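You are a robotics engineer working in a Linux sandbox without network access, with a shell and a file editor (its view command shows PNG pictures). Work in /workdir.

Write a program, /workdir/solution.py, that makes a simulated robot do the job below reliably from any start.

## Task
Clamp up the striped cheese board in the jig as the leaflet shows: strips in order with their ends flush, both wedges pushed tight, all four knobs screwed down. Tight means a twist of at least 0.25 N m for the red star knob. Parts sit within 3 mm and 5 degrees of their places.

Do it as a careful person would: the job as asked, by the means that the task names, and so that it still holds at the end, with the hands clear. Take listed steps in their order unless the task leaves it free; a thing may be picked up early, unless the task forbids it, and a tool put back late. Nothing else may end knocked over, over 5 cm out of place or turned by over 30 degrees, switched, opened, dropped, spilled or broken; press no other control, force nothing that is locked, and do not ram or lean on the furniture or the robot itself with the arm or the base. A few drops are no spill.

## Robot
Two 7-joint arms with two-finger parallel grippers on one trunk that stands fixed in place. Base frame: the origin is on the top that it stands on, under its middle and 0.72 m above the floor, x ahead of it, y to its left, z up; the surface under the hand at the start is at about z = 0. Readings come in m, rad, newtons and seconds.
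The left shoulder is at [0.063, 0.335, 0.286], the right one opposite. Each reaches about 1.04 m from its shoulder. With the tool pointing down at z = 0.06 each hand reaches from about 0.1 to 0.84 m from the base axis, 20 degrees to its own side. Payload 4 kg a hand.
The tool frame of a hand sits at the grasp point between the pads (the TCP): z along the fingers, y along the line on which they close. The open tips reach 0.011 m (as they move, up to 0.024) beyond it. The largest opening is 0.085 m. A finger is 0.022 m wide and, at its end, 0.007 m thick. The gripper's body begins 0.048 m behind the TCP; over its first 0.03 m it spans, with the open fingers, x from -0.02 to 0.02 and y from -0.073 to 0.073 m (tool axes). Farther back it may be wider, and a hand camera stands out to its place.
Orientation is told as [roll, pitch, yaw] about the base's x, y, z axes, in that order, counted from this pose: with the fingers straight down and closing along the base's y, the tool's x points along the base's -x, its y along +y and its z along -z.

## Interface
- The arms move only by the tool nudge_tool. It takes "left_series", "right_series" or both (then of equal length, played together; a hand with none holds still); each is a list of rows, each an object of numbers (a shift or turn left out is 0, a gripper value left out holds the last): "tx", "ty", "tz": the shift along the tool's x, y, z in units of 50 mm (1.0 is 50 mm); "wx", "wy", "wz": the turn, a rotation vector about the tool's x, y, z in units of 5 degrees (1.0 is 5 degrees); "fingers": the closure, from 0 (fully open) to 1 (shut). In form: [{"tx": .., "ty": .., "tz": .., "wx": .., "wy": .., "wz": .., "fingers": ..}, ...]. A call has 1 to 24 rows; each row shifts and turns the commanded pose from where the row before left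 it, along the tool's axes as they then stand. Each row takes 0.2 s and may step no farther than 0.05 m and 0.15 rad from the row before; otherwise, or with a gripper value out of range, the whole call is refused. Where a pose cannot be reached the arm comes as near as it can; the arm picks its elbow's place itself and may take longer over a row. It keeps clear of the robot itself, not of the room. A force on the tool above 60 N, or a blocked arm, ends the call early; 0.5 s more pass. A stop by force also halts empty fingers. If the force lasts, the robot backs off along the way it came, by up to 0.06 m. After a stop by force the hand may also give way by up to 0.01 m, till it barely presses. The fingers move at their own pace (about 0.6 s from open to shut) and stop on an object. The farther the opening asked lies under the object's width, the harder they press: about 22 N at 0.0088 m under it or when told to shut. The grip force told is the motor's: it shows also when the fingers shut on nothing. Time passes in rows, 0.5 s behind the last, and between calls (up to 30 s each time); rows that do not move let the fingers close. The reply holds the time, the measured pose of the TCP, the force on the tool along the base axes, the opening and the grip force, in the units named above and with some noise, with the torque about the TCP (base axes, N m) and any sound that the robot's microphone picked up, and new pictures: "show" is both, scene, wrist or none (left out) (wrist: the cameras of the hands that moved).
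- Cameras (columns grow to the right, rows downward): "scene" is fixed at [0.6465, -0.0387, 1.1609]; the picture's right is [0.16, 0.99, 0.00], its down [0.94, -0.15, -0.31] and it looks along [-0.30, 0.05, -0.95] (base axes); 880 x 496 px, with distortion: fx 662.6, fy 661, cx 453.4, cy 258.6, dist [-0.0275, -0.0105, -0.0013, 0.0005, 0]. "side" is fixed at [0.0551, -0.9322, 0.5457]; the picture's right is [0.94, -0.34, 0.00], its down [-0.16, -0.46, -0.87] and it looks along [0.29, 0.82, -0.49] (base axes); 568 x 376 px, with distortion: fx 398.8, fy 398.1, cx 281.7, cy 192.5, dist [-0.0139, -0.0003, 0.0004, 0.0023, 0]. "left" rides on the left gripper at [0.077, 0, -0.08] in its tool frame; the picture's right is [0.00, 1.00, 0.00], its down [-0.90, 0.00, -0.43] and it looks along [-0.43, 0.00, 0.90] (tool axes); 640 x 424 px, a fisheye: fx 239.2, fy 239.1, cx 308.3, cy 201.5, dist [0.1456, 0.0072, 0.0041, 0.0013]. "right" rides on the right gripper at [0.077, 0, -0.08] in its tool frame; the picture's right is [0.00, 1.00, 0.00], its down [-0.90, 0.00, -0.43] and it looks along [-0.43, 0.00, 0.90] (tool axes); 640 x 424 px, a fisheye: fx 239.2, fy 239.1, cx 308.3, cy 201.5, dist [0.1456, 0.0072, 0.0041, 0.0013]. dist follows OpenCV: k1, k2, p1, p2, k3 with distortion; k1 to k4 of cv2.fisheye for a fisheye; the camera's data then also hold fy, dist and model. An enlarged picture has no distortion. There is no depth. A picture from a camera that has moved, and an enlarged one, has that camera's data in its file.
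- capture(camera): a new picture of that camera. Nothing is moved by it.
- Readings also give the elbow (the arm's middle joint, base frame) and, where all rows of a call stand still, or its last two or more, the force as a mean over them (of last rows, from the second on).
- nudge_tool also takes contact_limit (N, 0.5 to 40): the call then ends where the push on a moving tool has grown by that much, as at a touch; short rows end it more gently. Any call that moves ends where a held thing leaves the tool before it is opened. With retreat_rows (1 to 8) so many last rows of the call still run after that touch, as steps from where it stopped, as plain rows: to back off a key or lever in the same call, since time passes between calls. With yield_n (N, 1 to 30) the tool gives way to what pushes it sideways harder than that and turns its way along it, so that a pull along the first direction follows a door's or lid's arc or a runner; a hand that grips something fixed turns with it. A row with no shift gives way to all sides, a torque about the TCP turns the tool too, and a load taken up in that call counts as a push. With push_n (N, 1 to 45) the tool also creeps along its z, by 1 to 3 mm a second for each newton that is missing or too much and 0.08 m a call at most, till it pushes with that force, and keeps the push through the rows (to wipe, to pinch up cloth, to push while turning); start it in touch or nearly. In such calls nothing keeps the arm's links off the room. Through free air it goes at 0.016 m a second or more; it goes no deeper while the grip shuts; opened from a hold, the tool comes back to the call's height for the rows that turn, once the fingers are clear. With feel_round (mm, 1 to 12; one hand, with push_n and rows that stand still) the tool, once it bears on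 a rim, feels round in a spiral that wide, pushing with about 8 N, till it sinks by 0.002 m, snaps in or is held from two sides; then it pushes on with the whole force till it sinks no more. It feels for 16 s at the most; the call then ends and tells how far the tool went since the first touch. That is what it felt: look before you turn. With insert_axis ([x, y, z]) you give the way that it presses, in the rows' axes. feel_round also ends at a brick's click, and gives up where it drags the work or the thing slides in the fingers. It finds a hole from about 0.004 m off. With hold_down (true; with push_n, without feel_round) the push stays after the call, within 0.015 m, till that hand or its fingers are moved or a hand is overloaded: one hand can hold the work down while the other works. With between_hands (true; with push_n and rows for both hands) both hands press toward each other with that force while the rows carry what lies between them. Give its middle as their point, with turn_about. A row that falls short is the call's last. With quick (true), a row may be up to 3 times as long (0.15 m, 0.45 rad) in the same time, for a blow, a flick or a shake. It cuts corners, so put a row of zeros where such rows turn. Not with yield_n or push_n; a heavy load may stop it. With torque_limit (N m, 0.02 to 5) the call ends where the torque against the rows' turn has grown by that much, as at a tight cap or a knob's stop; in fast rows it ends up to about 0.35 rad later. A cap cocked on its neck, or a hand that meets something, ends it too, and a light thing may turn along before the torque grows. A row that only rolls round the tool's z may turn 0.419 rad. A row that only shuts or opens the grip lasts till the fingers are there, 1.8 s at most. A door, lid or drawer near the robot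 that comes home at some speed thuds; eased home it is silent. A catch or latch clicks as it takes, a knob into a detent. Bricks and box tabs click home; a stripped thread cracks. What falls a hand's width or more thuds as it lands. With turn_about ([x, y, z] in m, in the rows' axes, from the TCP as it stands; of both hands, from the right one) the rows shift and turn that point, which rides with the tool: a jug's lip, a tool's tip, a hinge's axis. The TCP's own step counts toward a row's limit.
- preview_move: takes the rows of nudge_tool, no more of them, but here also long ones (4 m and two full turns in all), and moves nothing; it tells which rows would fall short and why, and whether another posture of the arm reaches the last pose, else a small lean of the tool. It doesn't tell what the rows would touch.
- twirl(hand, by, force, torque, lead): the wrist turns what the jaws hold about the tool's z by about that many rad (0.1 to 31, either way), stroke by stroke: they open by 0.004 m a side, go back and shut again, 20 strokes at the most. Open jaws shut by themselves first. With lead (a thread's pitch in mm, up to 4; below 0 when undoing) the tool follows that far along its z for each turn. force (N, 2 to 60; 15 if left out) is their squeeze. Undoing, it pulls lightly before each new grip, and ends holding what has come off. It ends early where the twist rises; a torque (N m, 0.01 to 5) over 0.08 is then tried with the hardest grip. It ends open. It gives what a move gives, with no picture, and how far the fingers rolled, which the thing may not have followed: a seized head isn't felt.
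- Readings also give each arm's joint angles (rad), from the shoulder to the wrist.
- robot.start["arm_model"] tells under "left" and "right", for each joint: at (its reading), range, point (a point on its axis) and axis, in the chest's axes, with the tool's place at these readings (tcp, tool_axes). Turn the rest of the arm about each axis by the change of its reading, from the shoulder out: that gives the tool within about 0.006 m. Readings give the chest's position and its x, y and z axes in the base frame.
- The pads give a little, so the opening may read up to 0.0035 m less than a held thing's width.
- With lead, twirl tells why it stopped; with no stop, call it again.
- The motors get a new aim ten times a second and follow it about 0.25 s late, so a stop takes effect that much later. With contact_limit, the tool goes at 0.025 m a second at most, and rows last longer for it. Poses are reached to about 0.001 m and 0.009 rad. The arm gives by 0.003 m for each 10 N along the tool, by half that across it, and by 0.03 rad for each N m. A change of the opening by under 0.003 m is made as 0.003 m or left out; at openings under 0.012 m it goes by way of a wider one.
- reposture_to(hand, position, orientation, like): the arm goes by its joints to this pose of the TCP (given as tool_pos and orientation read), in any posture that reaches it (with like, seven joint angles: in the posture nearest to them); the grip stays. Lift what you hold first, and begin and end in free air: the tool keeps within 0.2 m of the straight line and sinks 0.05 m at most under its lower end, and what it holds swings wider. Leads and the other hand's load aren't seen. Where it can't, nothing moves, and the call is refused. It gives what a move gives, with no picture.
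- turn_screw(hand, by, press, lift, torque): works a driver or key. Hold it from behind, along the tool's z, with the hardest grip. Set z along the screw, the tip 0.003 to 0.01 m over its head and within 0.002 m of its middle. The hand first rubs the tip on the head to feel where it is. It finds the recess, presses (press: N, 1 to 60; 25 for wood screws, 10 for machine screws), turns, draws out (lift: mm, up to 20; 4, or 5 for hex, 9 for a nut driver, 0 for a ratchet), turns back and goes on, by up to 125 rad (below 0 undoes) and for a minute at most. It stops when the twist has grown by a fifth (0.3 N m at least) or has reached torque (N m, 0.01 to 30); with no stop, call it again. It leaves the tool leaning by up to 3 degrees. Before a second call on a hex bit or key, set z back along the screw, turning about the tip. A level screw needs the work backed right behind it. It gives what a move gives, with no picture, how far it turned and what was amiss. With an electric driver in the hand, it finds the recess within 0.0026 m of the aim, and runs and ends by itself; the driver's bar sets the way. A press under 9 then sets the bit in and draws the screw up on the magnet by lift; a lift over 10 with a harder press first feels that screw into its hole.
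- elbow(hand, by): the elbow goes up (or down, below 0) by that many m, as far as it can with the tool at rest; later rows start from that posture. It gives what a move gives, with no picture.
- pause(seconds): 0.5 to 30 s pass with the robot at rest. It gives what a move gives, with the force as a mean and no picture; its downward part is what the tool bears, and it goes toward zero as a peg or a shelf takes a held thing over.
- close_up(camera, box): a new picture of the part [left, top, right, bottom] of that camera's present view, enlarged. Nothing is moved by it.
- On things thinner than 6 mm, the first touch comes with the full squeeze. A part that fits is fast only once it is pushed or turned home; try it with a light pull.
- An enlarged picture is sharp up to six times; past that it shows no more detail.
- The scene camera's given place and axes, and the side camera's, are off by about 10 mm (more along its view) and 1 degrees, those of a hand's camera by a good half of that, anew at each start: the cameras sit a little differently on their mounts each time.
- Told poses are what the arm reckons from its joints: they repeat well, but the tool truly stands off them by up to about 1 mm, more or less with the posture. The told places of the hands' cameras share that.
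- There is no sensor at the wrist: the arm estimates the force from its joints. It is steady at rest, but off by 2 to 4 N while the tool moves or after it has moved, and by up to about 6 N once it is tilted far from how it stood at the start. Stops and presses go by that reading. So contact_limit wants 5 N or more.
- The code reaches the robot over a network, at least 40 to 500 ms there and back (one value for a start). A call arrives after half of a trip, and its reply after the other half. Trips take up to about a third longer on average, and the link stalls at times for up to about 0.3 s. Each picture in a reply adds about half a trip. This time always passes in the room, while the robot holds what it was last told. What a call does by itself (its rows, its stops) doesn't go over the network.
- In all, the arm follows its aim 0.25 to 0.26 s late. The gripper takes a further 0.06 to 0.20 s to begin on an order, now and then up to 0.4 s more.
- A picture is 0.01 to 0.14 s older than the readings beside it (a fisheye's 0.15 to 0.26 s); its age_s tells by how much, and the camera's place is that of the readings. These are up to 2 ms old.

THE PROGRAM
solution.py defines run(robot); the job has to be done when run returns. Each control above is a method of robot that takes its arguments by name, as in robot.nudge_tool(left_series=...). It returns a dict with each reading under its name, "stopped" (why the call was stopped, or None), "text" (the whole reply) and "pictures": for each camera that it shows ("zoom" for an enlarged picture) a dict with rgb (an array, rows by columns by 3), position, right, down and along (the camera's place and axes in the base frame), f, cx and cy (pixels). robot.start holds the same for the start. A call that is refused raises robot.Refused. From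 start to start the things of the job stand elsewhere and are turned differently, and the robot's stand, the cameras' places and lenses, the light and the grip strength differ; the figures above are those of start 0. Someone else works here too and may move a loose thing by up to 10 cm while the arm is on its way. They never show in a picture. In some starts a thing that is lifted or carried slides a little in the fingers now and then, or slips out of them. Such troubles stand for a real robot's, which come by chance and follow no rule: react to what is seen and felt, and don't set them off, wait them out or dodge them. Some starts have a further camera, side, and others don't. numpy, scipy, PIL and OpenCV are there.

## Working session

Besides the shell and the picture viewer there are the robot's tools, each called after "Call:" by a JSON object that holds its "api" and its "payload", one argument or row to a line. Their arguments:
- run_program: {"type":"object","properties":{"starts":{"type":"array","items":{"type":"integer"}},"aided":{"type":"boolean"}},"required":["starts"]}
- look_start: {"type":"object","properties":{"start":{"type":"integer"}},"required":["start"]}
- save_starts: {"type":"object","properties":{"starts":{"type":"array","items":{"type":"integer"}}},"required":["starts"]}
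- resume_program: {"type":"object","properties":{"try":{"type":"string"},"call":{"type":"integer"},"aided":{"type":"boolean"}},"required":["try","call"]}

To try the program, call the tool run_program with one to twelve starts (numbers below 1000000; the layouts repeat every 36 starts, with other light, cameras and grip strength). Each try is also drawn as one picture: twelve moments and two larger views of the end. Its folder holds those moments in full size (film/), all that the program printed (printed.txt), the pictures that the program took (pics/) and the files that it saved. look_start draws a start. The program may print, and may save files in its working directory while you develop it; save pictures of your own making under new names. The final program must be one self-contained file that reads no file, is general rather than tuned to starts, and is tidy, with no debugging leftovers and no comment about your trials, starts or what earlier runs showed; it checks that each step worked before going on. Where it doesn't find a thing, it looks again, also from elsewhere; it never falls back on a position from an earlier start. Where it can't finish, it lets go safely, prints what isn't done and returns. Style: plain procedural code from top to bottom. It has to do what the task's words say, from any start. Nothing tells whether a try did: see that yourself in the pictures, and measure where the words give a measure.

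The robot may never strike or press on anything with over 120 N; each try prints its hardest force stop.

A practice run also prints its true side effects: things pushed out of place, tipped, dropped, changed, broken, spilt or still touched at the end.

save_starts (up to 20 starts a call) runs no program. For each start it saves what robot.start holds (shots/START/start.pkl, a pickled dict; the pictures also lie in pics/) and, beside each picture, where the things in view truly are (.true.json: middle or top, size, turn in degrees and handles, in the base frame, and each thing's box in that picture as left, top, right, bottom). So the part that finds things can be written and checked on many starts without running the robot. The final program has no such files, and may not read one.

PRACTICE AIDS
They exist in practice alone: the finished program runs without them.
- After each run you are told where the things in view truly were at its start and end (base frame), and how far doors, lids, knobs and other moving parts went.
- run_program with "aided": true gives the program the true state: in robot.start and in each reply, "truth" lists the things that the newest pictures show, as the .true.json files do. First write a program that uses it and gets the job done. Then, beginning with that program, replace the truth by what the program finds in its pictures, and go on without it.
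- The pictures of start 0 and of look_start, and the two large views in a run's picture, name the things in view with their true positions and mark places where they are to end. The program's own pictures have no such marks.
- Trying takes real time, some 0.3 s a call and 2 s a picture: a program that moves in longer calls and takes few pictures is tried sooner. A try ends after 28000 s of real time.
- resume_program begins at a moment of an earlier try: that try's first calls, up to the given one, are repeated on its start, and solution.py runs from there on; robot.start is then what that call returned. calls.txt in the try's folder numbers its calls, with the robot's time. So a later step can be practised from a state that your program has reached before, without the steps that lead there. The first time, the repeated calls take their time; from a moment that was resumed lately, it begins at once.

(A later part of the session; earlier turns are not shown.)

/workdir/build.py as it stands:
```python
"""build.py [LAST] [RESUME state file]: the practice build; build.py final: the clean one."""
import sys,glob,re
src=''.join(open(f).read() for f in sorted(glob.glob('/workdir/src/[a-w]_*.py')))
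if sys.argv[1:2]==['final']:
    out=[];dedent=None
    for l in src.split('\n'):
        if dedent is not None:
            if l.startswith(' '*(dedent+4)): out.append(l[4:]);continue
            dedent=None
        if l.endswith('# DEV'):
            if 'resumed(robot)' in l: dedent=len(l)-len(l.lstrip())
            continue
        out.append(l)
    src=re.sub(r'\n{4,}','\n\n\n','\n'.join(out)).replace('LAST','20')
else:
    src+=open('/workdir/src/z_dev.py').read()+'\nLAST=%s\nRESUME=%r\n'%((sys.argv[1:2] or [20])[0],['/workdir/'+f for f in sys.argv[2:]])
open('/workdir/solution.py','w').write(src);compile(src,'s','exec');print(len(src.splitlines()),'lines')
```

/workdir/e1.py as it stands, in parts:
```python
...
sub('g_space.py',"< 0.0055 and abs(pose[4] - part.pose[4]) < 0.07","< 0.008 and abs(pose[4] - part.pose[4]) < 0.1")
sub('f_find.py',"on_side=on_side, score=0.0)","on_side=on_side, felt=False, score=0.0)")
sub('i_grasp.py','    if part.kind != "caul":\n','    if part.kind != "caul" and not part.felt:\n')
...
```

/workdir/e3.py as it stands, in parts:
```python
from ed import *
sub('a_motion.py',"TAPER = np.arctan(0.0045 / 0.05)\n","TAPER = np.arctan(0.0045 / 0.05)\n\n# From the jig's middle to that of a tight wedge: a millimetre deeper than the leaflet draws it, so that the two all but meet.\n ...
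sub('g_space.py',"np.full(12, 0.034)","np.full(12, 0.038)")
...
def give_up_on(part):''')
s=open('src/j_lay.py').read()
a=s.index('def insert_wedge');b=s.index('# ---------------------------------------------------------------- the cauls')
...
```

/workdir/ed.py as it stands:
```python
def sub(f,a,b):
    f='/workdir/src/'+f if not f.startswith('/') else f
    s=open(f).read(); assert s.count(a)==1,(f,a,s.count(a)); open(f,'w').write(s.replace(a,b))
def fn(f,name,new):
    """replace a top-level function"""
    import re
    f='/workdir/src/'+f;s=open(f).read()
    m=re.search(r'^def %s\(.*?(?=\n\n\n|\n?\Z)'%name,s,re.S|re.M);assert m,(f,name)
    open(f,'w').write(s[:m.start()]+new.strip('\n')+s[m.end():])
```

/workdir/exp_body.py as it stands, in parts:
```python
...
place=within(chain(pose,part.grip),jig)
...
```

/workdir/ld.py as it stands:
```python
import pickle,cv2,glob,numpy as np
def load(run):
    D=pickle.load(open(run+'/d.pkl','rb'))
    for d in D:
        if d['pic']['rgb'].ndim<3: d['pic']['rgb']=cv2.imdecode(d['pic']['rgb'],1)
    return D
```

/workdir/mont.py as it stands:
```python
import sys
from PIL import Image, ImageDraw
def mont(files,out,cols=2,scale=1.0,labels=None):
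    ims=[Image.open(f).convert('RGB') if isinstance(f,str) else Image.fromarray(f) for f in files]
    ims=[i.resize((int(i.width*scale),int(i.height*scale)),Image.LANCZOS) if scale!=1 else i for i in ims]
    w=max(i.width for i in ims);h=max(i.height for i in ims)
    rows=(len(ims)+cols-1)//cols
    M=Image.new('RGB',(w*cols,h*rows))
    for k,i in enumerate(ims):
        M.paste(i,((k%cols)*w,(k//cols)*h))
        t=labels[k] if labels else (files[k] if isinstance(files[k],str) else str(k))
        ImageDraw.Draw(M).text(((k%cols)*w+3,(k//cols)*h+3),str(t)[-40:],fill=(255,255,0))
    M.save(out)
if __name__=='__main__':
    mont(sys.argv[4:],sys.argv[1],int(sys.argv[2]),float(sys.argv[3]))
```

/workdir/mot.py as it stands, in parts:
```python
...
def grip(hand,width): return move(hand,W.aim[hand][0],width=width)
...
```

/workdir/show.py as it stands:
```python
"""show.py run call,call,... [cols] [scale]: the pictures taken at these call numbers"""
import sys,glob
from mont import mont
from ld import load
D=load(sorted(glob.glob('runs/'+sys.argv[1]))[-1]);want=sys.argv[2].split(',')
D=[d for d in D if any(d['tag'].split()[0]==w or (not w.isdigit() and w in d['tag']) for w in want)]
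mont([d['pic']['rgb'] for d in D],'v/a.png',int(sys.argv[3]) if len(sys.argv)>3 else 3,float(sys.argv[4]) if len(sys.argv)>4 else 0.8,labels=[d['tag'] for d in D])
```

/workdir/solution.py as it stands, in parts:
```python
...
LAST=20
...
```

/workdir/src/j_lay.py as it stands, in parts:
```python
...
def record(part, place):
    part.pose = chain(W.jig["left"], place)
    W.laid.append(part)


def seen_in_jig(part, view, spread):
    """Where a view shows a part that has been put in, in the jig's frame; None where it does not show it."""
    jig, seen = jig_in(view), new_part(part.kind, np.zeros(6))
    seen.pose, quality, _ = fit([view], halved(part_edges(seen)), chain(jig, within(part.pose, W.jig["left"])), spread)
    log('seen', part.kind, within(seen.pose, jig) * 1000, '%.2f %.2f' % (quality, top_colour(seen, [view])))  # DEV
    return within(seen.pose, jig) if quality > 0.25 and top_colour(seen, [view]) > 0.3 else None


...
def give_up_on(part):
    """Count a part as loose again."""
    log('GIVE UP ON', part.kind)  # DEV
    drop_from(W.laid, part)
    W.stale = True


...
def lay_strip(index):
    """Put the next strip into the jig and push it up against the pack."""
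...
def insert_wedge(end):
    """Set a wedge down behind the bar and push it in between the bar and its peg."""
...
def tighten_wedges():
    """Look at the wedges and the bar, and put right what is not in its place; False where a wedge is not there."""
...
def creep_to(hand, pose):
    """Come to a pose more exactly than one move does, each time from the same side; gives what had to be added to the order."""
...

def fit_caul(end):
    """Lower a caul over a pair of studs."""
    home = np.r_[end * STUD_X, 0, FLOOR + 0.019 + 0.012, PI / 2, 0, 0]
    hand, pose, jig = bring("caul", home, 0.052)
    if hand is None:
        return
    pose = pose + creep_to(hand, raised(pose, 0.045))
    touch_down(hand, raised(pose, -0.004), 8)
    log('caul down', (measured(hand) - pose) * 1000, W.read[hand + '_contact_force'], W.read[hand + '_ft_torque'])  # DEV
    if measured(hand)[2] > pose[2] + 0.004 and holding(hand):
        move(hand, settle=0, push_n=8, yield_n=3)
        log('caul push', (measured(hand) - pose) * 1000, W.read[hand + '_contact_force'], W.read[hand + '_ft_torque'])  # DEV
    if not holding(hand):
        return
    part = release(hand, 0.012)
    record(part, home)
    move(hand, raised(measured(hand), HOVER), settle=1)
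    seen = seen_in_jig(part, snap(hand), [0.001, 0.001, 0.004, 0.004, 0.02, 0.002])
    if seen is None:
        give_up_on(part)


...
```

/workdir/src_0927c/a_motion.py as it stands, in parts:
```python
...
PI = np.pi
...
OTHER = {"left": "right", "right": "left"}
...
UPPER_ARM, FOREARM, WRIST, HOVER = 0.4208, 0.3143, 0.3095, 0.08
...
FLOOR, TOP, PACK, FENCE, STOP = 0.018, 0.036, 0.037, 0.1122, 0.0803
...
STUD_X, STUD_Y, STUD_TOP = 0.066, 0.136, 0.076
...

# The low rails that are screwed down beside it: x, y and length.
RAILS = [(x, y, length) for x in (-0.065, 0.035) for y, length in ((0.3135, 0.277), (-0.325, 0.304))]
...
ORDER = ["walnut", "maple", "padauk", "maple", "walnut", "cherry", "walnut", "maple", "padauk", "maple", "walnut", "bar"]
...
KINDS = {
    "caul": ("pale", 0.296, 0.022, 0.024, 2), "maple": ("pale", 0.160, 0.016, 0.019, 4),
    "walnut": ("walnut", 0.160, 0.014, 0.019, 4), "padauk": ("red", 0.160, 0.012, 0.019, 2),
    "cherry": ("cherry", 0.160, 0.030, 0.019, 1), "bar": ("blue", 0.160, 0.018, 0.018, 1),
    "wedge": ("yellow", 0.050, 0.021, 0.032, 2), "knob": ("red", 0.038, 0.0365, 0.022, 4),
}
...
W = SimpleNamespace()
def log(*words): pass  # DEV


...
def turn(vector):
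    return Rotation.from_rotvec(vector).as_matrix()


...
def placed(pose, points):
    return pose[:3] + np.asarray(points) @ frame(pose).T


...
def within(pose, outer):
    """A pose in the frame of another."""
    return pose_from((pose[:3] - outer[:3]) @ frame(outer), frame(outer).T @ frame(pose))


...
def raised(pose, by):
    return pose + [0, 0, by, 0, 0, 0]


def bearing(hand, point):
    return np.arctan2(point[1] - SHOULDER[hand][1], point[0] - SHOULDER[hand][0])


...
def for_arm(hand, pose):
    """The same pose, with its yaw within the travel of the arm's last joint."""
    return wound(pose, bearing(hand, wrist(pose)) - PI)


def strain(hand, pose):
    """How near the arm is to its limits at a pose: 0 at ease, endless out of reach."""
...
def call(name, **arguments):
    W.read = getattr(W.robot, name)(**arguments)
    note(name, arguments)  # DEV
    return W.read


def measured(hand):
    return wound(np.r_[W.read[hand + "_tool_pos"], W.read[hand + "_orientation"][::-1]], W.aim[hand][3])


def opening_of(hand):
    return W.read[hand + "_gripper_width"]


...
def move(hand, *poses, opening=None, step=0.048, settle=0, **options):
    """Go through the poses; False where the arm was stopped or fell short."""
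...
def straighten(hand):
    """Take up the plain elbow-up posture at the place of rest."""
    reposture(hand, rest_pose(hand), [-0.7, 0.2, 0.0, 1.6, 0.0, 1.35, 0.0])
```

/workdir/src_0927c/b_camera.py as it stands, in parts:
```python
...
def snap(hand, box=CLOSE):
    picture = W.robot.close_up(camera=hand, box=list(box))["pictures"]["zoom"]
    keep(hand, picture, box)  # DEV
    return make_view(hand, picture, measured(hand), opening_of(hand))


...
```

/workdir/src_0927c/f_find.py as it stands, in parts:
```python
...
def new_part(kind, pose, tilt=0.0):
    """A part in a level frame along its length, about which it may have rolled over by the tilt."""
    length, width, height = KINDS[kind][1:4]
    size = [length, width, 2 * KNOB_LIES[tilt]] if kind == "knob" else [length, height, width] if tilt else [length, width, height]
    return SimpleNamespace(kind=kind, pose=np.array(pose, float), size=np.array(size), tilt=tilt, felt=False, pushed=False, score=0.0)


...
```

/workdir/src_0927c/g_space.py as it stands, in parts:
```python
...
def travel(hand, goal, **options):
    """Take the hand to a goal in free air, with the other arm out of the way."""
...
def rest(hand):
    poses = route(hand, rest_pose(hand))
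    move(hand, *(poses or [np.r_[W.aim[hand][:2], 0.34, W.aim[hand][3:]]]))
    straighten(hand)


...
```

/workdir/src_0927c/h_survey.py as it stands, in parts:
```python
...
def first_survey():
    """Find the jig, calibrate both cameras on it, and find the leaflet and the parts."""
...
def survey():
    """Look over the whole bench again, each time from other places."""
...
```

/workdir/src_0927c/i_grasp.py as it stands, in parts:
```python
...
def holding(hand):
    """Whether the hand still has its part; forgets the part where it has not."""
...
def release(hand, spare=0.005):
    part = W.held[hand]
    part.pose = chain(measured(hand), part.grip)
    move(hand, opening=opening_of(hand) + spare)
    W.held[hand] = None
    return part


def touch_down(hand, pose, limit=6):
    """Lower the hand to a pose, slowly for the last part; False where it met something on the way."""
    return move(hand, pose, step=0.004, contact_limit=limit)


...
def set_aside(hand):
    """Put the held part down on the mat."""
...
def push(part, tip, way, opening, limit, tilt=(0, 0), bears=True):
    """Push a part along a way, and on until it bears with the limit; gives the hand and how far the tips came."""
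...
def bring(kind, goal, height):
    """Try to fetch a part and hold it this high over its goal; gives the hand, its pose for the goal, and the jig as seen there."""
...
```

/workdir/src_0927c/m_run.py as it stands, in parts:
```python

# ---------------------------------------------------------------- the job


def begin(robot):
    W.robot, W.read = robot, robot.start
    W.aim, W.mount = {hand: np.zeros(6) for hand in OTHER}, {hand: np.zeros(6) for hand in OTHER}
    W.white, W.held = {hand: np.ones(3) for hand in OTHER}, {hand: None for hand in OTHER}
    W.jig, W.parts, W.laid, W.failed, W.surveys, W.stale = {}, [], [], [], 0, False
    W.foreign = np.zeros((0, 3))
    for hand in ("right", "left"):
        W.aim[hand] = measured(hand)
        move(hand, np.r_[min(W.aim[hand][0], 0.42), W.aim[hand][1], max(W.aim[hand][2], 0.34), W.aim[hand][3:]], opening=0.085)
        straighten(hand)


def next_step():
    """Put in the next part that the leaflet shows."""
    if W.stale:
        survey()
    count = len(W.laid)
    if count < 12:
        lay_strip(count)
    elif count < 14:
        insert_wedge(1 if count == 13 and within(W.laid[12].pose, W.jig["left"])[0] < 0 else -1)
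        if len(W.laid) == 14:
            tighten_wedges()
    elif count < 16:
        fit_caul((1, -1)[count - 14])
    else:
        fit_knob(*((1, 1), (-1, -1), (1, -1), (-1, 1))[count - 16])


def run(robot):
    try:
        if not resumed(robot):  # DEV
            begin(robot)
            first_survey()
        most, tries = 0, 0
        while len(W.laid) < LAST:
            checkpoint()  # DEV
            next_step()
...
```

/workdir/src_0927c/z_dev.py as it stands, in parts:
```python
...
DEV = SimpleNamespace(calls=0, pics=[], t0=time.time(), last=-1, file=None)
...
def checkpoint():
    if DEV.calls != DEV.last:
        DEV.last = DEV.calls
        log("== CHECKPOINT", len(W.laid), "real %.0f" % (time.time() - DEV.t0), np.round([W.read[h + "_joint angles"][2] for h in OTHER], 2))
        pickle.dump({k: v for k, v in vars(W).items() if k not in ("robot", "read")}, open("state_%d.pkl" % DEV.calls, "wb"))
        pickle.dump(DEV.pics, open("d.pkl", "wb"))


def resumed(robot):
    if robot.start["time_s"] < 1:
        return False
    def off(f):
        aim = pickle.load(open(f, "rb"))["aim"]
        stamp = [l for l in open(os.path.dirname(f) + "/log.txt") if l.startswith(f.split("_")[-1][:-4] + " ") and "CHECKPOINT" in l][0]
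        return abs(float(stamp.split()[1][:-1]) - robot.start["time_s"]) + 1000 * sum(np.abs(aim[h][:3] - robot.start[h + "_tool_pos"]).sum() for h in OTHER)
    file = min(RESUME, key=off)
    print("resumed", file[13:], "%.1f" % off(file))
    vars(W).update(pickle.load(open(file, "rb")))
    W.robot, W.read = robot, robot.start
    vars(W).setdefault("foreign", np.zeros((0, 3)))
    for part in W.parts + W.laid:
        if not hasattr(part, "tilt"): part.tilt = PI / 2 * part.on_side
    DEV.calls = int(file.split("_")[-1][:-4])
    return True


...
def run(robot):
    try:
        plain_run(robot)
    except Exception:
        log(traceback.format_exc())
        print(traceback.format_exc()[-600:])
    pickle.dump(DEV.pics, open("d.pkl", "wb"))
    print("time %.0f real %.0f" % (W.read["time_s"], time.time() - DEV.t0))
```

```bash
cd /workdir && python - <<'E'
s=open('src/j_lay.py').read()
head=s[:s.index('def fit_caul(end):')]
open('src/j_lay.py','w').write(head+'''def lower_onto(hand, pose, slack):
    """Lower the held part over its studs, and feel for them where it stays higher than the slack; gives how high it stays."""
    touch_down(hand, raised(pose, -0.004))
    log('onto', (measured(hand) - pose) * 1000, W.read[hand + '_contact_force'])  # DEV
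    if holding(hand) and measured(hand)[2] > pose[2] + slack:
        move(hand, push_n=8, feel_round=5)
        W.aim[hand] = measured(hand)
        log('felt', (measured(hand) - pose) * 1000, W.read[hand + '_contact_force'])  # DEV
    return measured(hand)[2] - pose[2]


def take_back(hand):
    """Lift a part that has not gone on, and put it down for a new hold."""
    move(hand, raised(W.aim[hand], 0.03), step=0.004)
    set_aside(hand)


def press_caul(part, home):
    """Press on a caul at either end in turn; True once both ends lie on the strips."""
    ends = []
    for side in (1, -1) * 3:
        came = push(part, np.r_[home[0], side * 0.105, PACK + 0.024 + 0.044, 0, 0, 0], np.array([0, 0, -0.044]), 0.0, 18)[1]
        ends.append(came is not None and abs(came - 0.045) < 0.0025)
        if ends[-2:] == [True, True]:
            return True
    return False


def fit_caul(end):
    """Lower a caul over a pair of studs."""
    home = np.r_[end * STUD_X, 0, PACK + 0.012, PI / 2, 0, 0]
    hand, pose, _ = bring("caul", home, 0.052)
    if hand is None:
        return
    part = W.held[hand]
    height = lower_onto(hand, pose + creep_to(hand, raised(pose, 0.045)), 0.004)
    if holding(hand) and height > 0.021:
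        take_back(hand)
        return
    if holding(hand):
        release(hand, 0.012)
    record(part, home)
    move(hand, raised(W.aim[hand], HOVER), settle=1)
    seen = seen_in_jig(part, snap(hand), [0.001, 0.001, 0.004, 0.004, 0.02, 0.002])
    if (seen is None or height > 0.003 or seen[2] + STUD_Y * abs(seen[4]) > home[2] + 0.0035) and not press_caul(part, home):
        give_up_on(part)


def screw(hand, by):
    """Turn the knob that lies between the fingers; True where it came tight."""
    stopped = call("twirl", hand=hand, by=by, force=15, torque=TORQUE, lead=1.25)["stopped"]
    W.aim[hand] = for_arm(hand, measured(hand))
    log('twirl', W.read['text'].splitlines()[-3:], within(W.aim[hand], W.jig[hand])[:3] * 1000, opening_of(hand))  # DEV
    return "twist" in (stopped or "")


def over_knob(hand, place, yaw):
    """The pose of a hand that has a knob between its fingers, at a place in the jig."""
    return np.r_[placed(W.jig[hand], place[:3] + [0, 0, 0.02]), yaw, 0, 0]


def run_down(hand, part):
    """Turn a knob that lies between the open fingers until it twice bears the torque, and look whether it is down on the caul."""
    home, tight = within(part.pose, W.jig["left"]), []
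    while tight[-2:] != [True, True] and len(tight) < 10 and opening_of(hand) > 0.03:
        touch_down(hand, over_knob(hand, home, W.aim[hand][3]), 15)
        tight.append(screw(hand, 31))
    move(hand, opening=0.055)
    move(hand, raised(W.aim[hand], HOVER), settle=1)
    seen = seen_in_jig(part, snap(hand), [0.001, 0.001, 0.003, 0.5, 0.01, 0.01])
    rest(hand)
    part.tight = tight[-2:] == [True, True] and seen is not None and seen[2] < home[2] + 0.003
    if seen is None and not any(tight):
        give_up_on(part)


def fit_knob(home):
    """Put a knob on a stud and run it down to the caul."""
    hand, pose, jig = bring("knob", home, 0.03)
    if hand is None:
        return
    part = W.held[hand]
    pose = np.r_[placed(jig, home[:3]) - turn([0, 0, pose[3]]) @ part.grip[:3], pose[3], 0, 0]
    move(hand, raised(pose, 0.021), settle=1)
    if lower_onto(hand, pose, 0.01) > 0.0118:
        take_back(hand)
    if holding(hand):
        W.held[hand] = None
        record(part, home)
        screw(hand, 5)
        run_down(hand, part)


def tighten_knob(part):
    """Try a knob once more with the torque, as its neighbour may have eased it."""
    home = within(part.pose, W.jig["left"])
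    poses = [(hand, over_knob(hand, home, bearing(hand, part.pose) - PI)) for hand in OTHER]
    part.tight = False
    for hand, pose in sorted(poses, key=lambda way: strain(*way)):
        if travel(hand, raised(pose, HOVER), opening=0.055) and move(hand, raised(pose, 0.03)) and touch_down(hand, pose):
            run_down(hand, part)
            return
        move(hand, np.r_[W.aim[hand][:2], max(W.aim[hand][2], pose[2] + HOVER), W.aim[hand][3:]])
''')
from ed import sub,fn
sub('a_motion.py','''# The low rails''','''# The knobs are turned with twice the twist that counts as tight.
TORQUE = 0.5

# The low rails''')
open('src/m_run.py','w').write('''

# ---------------------------------------------------------------- the job


def begin(robot):
    W.robot, W.read = robot, robot.start
    W.aim, W.mount = {hand: np.zeros(6) for hand in OTHER}, {hand: np.zeros(6) for hand in OTHER}
    W.white, W.held = {hand: np.ones(3) for hand in OTHER}, {hand: None for hand in OTHER}
    W.jig, W.parts, W.laid, W.failed, W.surveys, W.stale = {}, [], [], [], 0, False
    W.furniture, W.foreign = np.zeros((2, 0, 3))
    W.aim = {hand: measured(hand) for hand in OTHER}


def raise_arms():
    for hand in ("right", "left"):
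        move(hand, np.r_[min(W.aim[hand][0], 0.42), W.aim[hand][1], max(W.aim[hand][2], 0.34), W.aim[hand][3:]], opening=0.085)
        straighten(hand)


def free_stud():
    """The place for the next knob, in crosswise order."""
    places = [np.r_[end * STUD_X, side * STUD_Y, PACK + 0.024 + 0.011, 0, 0, 0] for end, side in ((1, 1), (-1, -1), (1, -1), (-1, 1))]
    return next(place for place in places if all(np.linalg.norm(part.pose[:3] - placed(W.jig["left"], place[:3])) > 0.01 for part in W.laid))


def next_step():
    """Put in the next part that the leaflet shows."""
    if W.stale:
        survey()
    count = len(W.laid)
    if count < 12:
        lay_strip(count)
    elif count < 14:
        insert_wedge(1 if count == 13 and within(W.laid[12].pose, W.jig["left"])[0] < 0 else -1)
        if len(W.laid) == 14:
            tighten_wedges()
    elif count < 16:
        fit_caul(1 if count == 14 else -1)
    elif count < 20:
        fit_knob(free_stud())
        if len(W.laid) == 20:
            for knob in W.laid[16:]:
                tighten_knob(knob)
    else:
        tighten_knob(next(knob for knob in W.laid[16:] if not knob.tight))


def not_done():
    """The steps of the leaflet that are still open."""
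    steps = [f"{kind} strip {i + 1}" for i, kind in enumerate(ORDER[:-1])] + ["pressure bar"]
    steps += [f"{kind} {i + 1}" for kind in ("wedge", "caul", "knob") for i in range(KINDS[kind][4])]
    return steps[len(W.laid):] + [f"tightening knob {i + 1}" for i, knob in enumerate(W.laid[16:]) if not knob.tight]


def let_go(hand):
    """Put down what the hand still holds: on the mat where there is room, else on whatever lies under it."""
    try:
        set_aside(hand)
    except RuntimeError:
        touch_down(hand, W.aim[hand] * [1, 1, 0, 1, 1, 1])
        release(hand, 0.01)
        move(hand, raised(W.aim[hand], HOVER))


def run(robot):
    begin(robot)
    try:
        if not resumed(robot):  # DEV
            raise_arms()
            first_survey()
        fewest, tries = len(not_done()), 0
        while not_done():
            checkpoint()  # DEV
            if len(W.laid) >= LAST < 20: break  # DEV
            next_step()
            fewest, tries = min(fewest, len(not_done())), 0 if len(not_done()) < fewest else tries + 1
            if tries > 12:
                raise RuntimeError("the next step does not succeed")
        checkpoint()  # DEV
    except (RuntimeError, robot.Refused) as reason:
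        print("Stopped:", reason)
    for hand in OTHER:
        let_go(hand)
        rest(hand)
    print("Not done: " + ", ".join(not_done()) if not_done() else "The board is clamped up.")
''')
sub('f_find.py','felt=False, pushed=False, score=0.0)','score=0.0,\n                           felt=False, pushed=False, tight=False)')
sub('z_dev.py','''        if not hasattr(part, "tilt"): part.tilt = PI / 2 * part.on_side''','''        if not hasattr(part, "tilt"): part.tilt = PI / 2 * part.on_side
        vars(part).setdefault("tight", False)''')
sub('z_dev.py','''    print("time %.0f real %.0f" % (W.read["time_s"], time.time() - DEV.t0))''','''    print("time %.0f real %.0f" % (W.read["time_s"], time.time() - DEV.t0), W.surveys, "surveys")''')
E
python build.py 20 runs/019_start34/state_398.pkl
```

```text
1862 lines
```

Call:
{"api": "resume_program", "payload": {
  "try": "019_start34",
  "call": 398
}}

```text
start 34: the program ran to its end; ended at 1973 s after 275 calls; force stops 0; side effects: none; picture: runs/032_start34/film.png
truly, at the start (base frame, m): walnut strip middle [0.151, 0.961, 0.01], turned 106.0 degrees; maple strip middle [0.309, 0.303, 0.016], turned -61.0 degrees; padauk strip middle [0.323, 0.813, 0.016], turned -93.0 degrees; maple strip middle [0.336, 0.148, 0.016], turned -73.0 degrees; walnut strip middle [0.345, 0.955, 0.016], turned -85.0 degrees; cherry strip middle [0.453, 0.107, 0.01], turned 3.0 degrees; walnut strip middle [0.328, 0.707, 0.016], turned -82.0 degrees; maple strip middle [0.345, 0.885, 0.016], turned -95.0 degrees; padauk strip middle [0.161, 0.074, 0.01], turned -102.0 degrees; maple strip middle [0.386, 0.753, 0.016], turned -90.0 degrees; walnut strip middle [0.314, 0.233, 0.016], turned -89.0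 degrees; pressure bar middle [0.356, -0.024, 0.009], turned -109.0 degrees; yellow wedge middle [0.647, 0.24, 0.016], turned 137.0 degrees; clamping caul middle [0.5, 0.498, 0.012], turned -83.0 degrees; yellow wedge middle [0.445, 0.235, 0.016], turned 29.0 degrees; clamping caul middle [0.54, 0.145, 0.012], turned -97.0 degrees
truly, at the end (base frame, m): walnut strip middle [0.347, 0.523, 0.028], turned -90.0 degrees; maple strip middle [0.347, 0.48, 0.028], turned -90.0 degrees; padauk strip middle [0.348, 0.494, 0.028], turned -90.0 degrees; maple strip middle [0.348, 0.61, 0.028], turned 90.0 degrees; walnut strip middle [0.348, 0.465, 0.028], turned 90.0 degrees; cherry strip middle [0.347, 0.545, 0.028], turned 90.0 degrees; walnut strip middle [0.348, 0.625, 0.028], turned 90.0 degrees; maple strip middle [0.347, 0.582, 0.028], turned -90.0 degrees; padauk strip middle [0.348, 0.596, 0.028], turned -90.0 degrees; maple strip middle [0.347, 0.508, 0.028], turned 90.0 degrees; walnut strip middle [0.347, 0.567, 0.028], turned -90.0 degrees; pressure bar middle [0.348, 0.449, 0.027], turned -90.0 degrees; yellow wedge middle [0.375, 0.431, 0.034], turned 84.0 degrees; clamping caul middle [0.414, 0.521, 0.049], turned -90.0 degrees; yellow wedge middle [0.323, 0.432, 0.034], turned -85.0 degrees; clamping caul middle [0.283, 0.52, 0.049], turned 90.0 degrees
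resumed /019_start34/state_398.pkl 1.6
The board is clamped up.
time 1973 real 1683 2 surveys
```

```bash
cd /workdir && grep "onto\|felt\|twirl\|seen\|STOP\|LOST\|Error\|aside\|GIVE\|push\|SURV" runs/032_start34/log.txt | sed "s/'chest axes[^']*', //; s/stopped: the twist at the wrist rose to the torque asked for/TWIST/" | cut -c1-150 | head -70
```

```text
410 666s onto [ 0.782  1.19  -0.75   1.67  -3.255  0.245] [-0.2, 2.8, -0.5]
413 669s seen caul [  66.4    0.4   50.  1569.5   -8.4   -0.1] 0.67 0.95
428 698s onto [ 0.007  0.45  -0.963  0.081 -0.958 -0.97 ] [-0.4, -0.6, 3.7]
431 700s seen caul [ -65.3   -0.3   49.4 1569.3   -2.    -0.1] 0.69 0.95
443 720s onto [ 1.   0.7  8.1 -0.7  7.   0. ] [0.9, 0.6, 2.4]
444 742s twirl ['fingers rolled: 4.992', 'strokes: 3'] [ 65.7 136.2  98.2] 0.0536
446 805s twirl ['fingers rolled: 14.137', 'strokes: 6'] [ 65.4 136.2  90. ] 0.0524
448 866s twirl ['fingers rolled: 12.566', 'strokes: 5'] [ 64.9 136.1  90.2] 0.0536
450 923s twirl ['fingers rolled: 6.493', 'strokes: 6', 'TWIST'] [ 65.3 135.6  90.3] 0.0532
452 936s twirl ['fingers rolled: 0.017', 'strokes: 2', 'TWIST'] [ 65.6 135.6  92.6] 0.0511
455 939s seen knob [ 66.  136.2  72.1 -28.3 -18.3   0.8] 0.35 1.00
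464 953s aside left [0.213 0.839 0.032 0.    0.15  0.   ]
482 985s onto [0.4 0.5 8.7 1.9 2.  2. ] [1.0, -0.4, 2.9]
483 1007s twirl ['fingers rolled: 4.992', 'strokes: 3'] [ -66.  -135.6   97.4] 0.0536
485 1074s twirl ['fingers rolled: 15.708', 'strokes: 6'] [ -66.1 -135.6   89.4] 0.0532
487 1135s twirl ['fingers rolled: 12.566', 'strokes: 5'] [ -66.2 -135.3   89.1] 0.0536
489 1176s twirl ['fingers rolled: 4.817', 'strokes: 4', 'TWIST'] [ -65.4 -136.5   91.7] 0.0532
491 1189s twirl ['fingers rolled: 0.017', 'strokes: 2', 'TWIST'] [ -65.7 -136.4   92.7] 0.0511
494 1191s seen knob [ -66.7 -136.4   71.5  245.2   -4.8   -3.1] 0.41 0.99
496 1200s SURVEY
538 1272s onto [ 0.4 -0.1  8.1 -4.4  2.  -4. ] [1.6, 0.4, 1.0]
539 1294s twirl ['fingers rolled: 4.992', 'strokes: 3'] [  65.7 -135.2   97.4] 0.0536
541 1358s twirl ['fingers rolled: 15.184', 'strokes: 6'] [  65.6 -135.1   88.9] 0.0532
543 1418s twirl ['fingers rolled: 12.566', 'strokes: 5'] [  65.8 -135.2   91.1] 0.0536
545 1459s twirl ['fingers rolled: 5.166', 'strokes: 4', 'TWIST'] [  66.3 -136.5   91. ] 0.0532
547 1472s twirl ['fingers rolled: 0.017', 'strokes: 2', 'TWIST'] [  66.4 -136.5   91.9] 0.0511
550 1474s seen knob [  66.1 -136.5   72.4 -166.1   -0.5    4.3] 0.39 0.99
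559 1494s aside left [ 0.433  0.722  0.032 -2.513 -0.15   0.   ]
577 1522s onto [-0.1  0.1  8.   1.2  0.   2. ] [-0.2, 0.2, 2.9]
578 1543s twirl ['fingers rolled: 4.992', 'strokes: 3'] [-66.5 136.8  97.4] 0.0536
580 1607s twirl ['fingers rolled: 14.835', 'strokes: 6'] [-65.9 136.5  90.8] 0.0524
582 1668s twirl ['fingers rolled: 12.566', 'strokes: 5'] [-66.2 136.7  90.4] 0.0536
584 1708s twirl ['fingers rolled: 5.603', 'strokes: 4', 'TWIST'] [-67.5 137.9  91.3] 0.0532
586 1722s twirl ['fingers rolled: 0.017', 'strokes: 2', 'TWIST'] [-67.2 136.2  92.2] 0.0511
589 1724s seen knob [-66.1 136.6  71.2 -47.6  -3.4 -13.3] 0.35 1.00
597 1750s twirl ['fingers rolled: 0.017', 'strokes: 2', 'TWIST'] [ 66.5 136.8  91.6] 0.0532
599 1764s twirl ['fingers rolled: 0.489', 'strokes: 2', 'TWIST'] [ 66.2 137.5  90.8] 0.0532
602 1767s seen knob [ 64.8 136.2  70.2  63.5   1.6  -0.7] 0.35 1.00
610 1789s twirl ['fingers rolled: 0.017', 'strokes: 2', 'TWIST'] [ -66.3 -134.6   91.2] 0.0524
612 1802s twirl ['fingers rolled: 0.017', 'strokes: 2', 'TWIST'] [ -65.7 -134.7   92.5] 0.0517
615 1804s seen knob [ -65.2 -136.1   75.2   69.8   13.9   -1.8] 0.40 1.00
623 1831s twirl ['fingers rolled: 0.873', 'strokes: 2', 'TWIST'] [  67.1 -134.3   89.8] 0.0532
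625 1843s twirl ['fingers rolled: 0.017', 'strokes: 2', 'TWIST'] [  66.2 -134.1   92.4] 0.0517
628 1846s seen knob [  67.1 -135.9   75.2   53.6    3.1    4.4] 0.39 1.00
636 1870s twirl ['fingers rolled: 0.017', 'strokes: 2', 'TWIST'] [-65.7 136.   91.8] 0.0511
638 1882s twirl ['fingers rolled: 0.017', 'strokes: 2', 'TWIST'] [-66.7 134.5  91.9] 0.0511
641 1885s seen knob [ -66.4  136.    71.5 -682.4    1.1   -2.2] 0.54 1.00
649 1907s twirl ['fingers rolled: 0.0', 'strokes: 2', 'TWIST'] [ -65.2 -134.2   91.9] 0.0517
651 1920s twirl ['fingers rolled: 0.017', 'strokes: 2', 'TWIST'] [ -65.7 -134.1   92. ] 0.0517
654 1922s seen knob [ -65.1 -136.1   74.9   54.5    6.9    5.1] 0.39 1.00
662 1949s twirl ['fingers rolled: 1.222', 'strokes: 3', 'TWIST'] [  66.8 -135.1   92.2] 0.0517
664 1961s twirl ['fingers rolled: 0.017', 'strokes: 2', 'TWIST'] [  67.2 -136.    92.1] 0.0517
667 1964s seen knob [  66.2 -136.6   73.3   55.2    2.5   12.4] 0.38 0.99
```

```bash
cd /workdir && awk '$1>=494 && $1<=537' runs/032_start34/log.txt | cut -c1-170 | head -20; python show.py 032_start34 run_down 4 0.4
```

```text
494 1191s jig in view [ 0.947  0.081 -0.141 -0.755 -0.008  0.101] 0.55
494 1191s seen knob [ -66.7 -136.4   71.5  245.2   -4.8   -3.1] 0.41 0.99
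496 1200s == CHECKPOINT 18 real 632 [-0.05  0.07]
496 1200s SURVEY
526 1236s stock 2 of 3 min 0.5193945 []
526 1236s plan left knob [0.508 0.797 0.011 2.202 0.    0.002] hold [ 0.     0.     0.02   1.257 -0.     0.   ] 0.0525 cost 0.72 True
529 1258s lies [0.508 0.797 0.011] [0.573 0.424 0.474 0.517] edges 0.56 16.1
529 1258s look knob [  2.2   0.9   5.1   8.8  20.3 -60.4] 0 0.56
529 1258s settled [ -2.3  -0.2  -5.1  -1.8 -20.3  -0. ] [ 507.6  798.    11.  2209.1    0.   -58. ]
532 1263s grip knob 36.5 for 36.5 41.5 [ 0.27   0.751 -0.389  2.407 -0.    -2.   ]
536 1269s in hand knob [  0.4   1.    1.2 -20.7  12.  -10.1] 0.59 [-1.2  1.1  3.  29.  25.6 -4.5] 0.60
536 1269s jig in view [ 0.432  0.265 -0.039 -1.342  0.014 -0.022] 0.49
```

View /workdir/v/a.png

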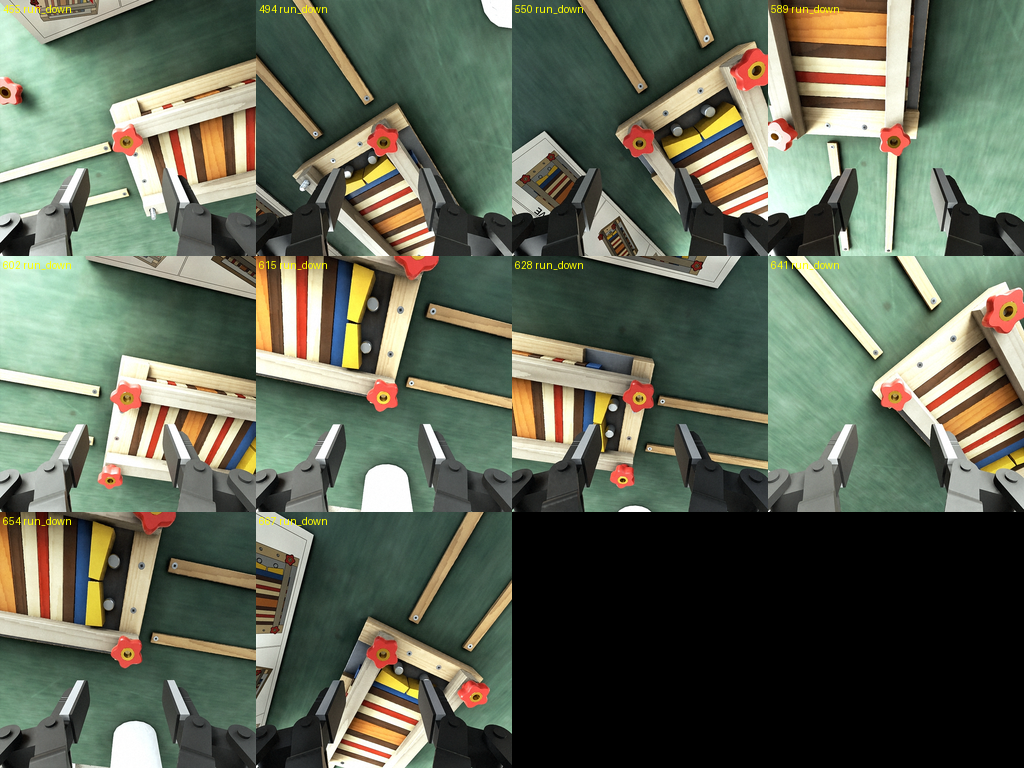

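```bash
cd /workdir && python - <<'E'
from ed import sub,fn
fn('j_lay.py','press_caul','''
def press_on(part, x, y, top, limit):
    """Come down on a part with the shut fingers; gives how far over the expected top they bear, and less than zero where it is not there."""
    came = push(part, np.r_[x, y, top + 0.044, 0, 0, 0], np.array([0, 0, -0.044]), 0.0, limit)[1]
    return np.inf if came is None else 0.044 - came


def press_caul(part, x):
    """Press on a caul at either end in turn; True once both ends lie on the strips."""
    down = []
    while down[-2:] != [True, True] and len(down) < 6:
        down.append(abs(press_on(part, x, 0.105 * (-1) ** len(down), PACK + 0.024, 18)) < 0.003)
    return down[-2:] == [True, True]
''')
sub('j_lay.py','not press_caul(part, home)','not press_caul(part, home[0])')
fn('j_lay.py','run_down','''
def run_down(hand, part):
    """Turn a knob that lies between the open fingers until it twice bears the torque, and feel whether it is down on the caul."""
    home, tight = within(part.pose, W.jig["left"]), []
    while tight[-2:] != [True, True] and len(tight) < 10 and opening_of(hand) > 0.03:
        touch_down(hand, over_knob(hand, home, W.aim[hand][3]), 15)
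        tight.append(screw(hand, 31))
    move(hand, opening=0.055)
    move(hand, raised(W.aim[hand], HOVER))
    rest(hand)
    height = press_on(part, home[0], home[1], home[2] + 0.011, 6)
    part.tight = tight[-2:] == [True, True] and abs(height) < 0.003
    if height < -0.004:
        give_up_on(part)
''')
E
python build.py 20
```

```text
1865 lines
```

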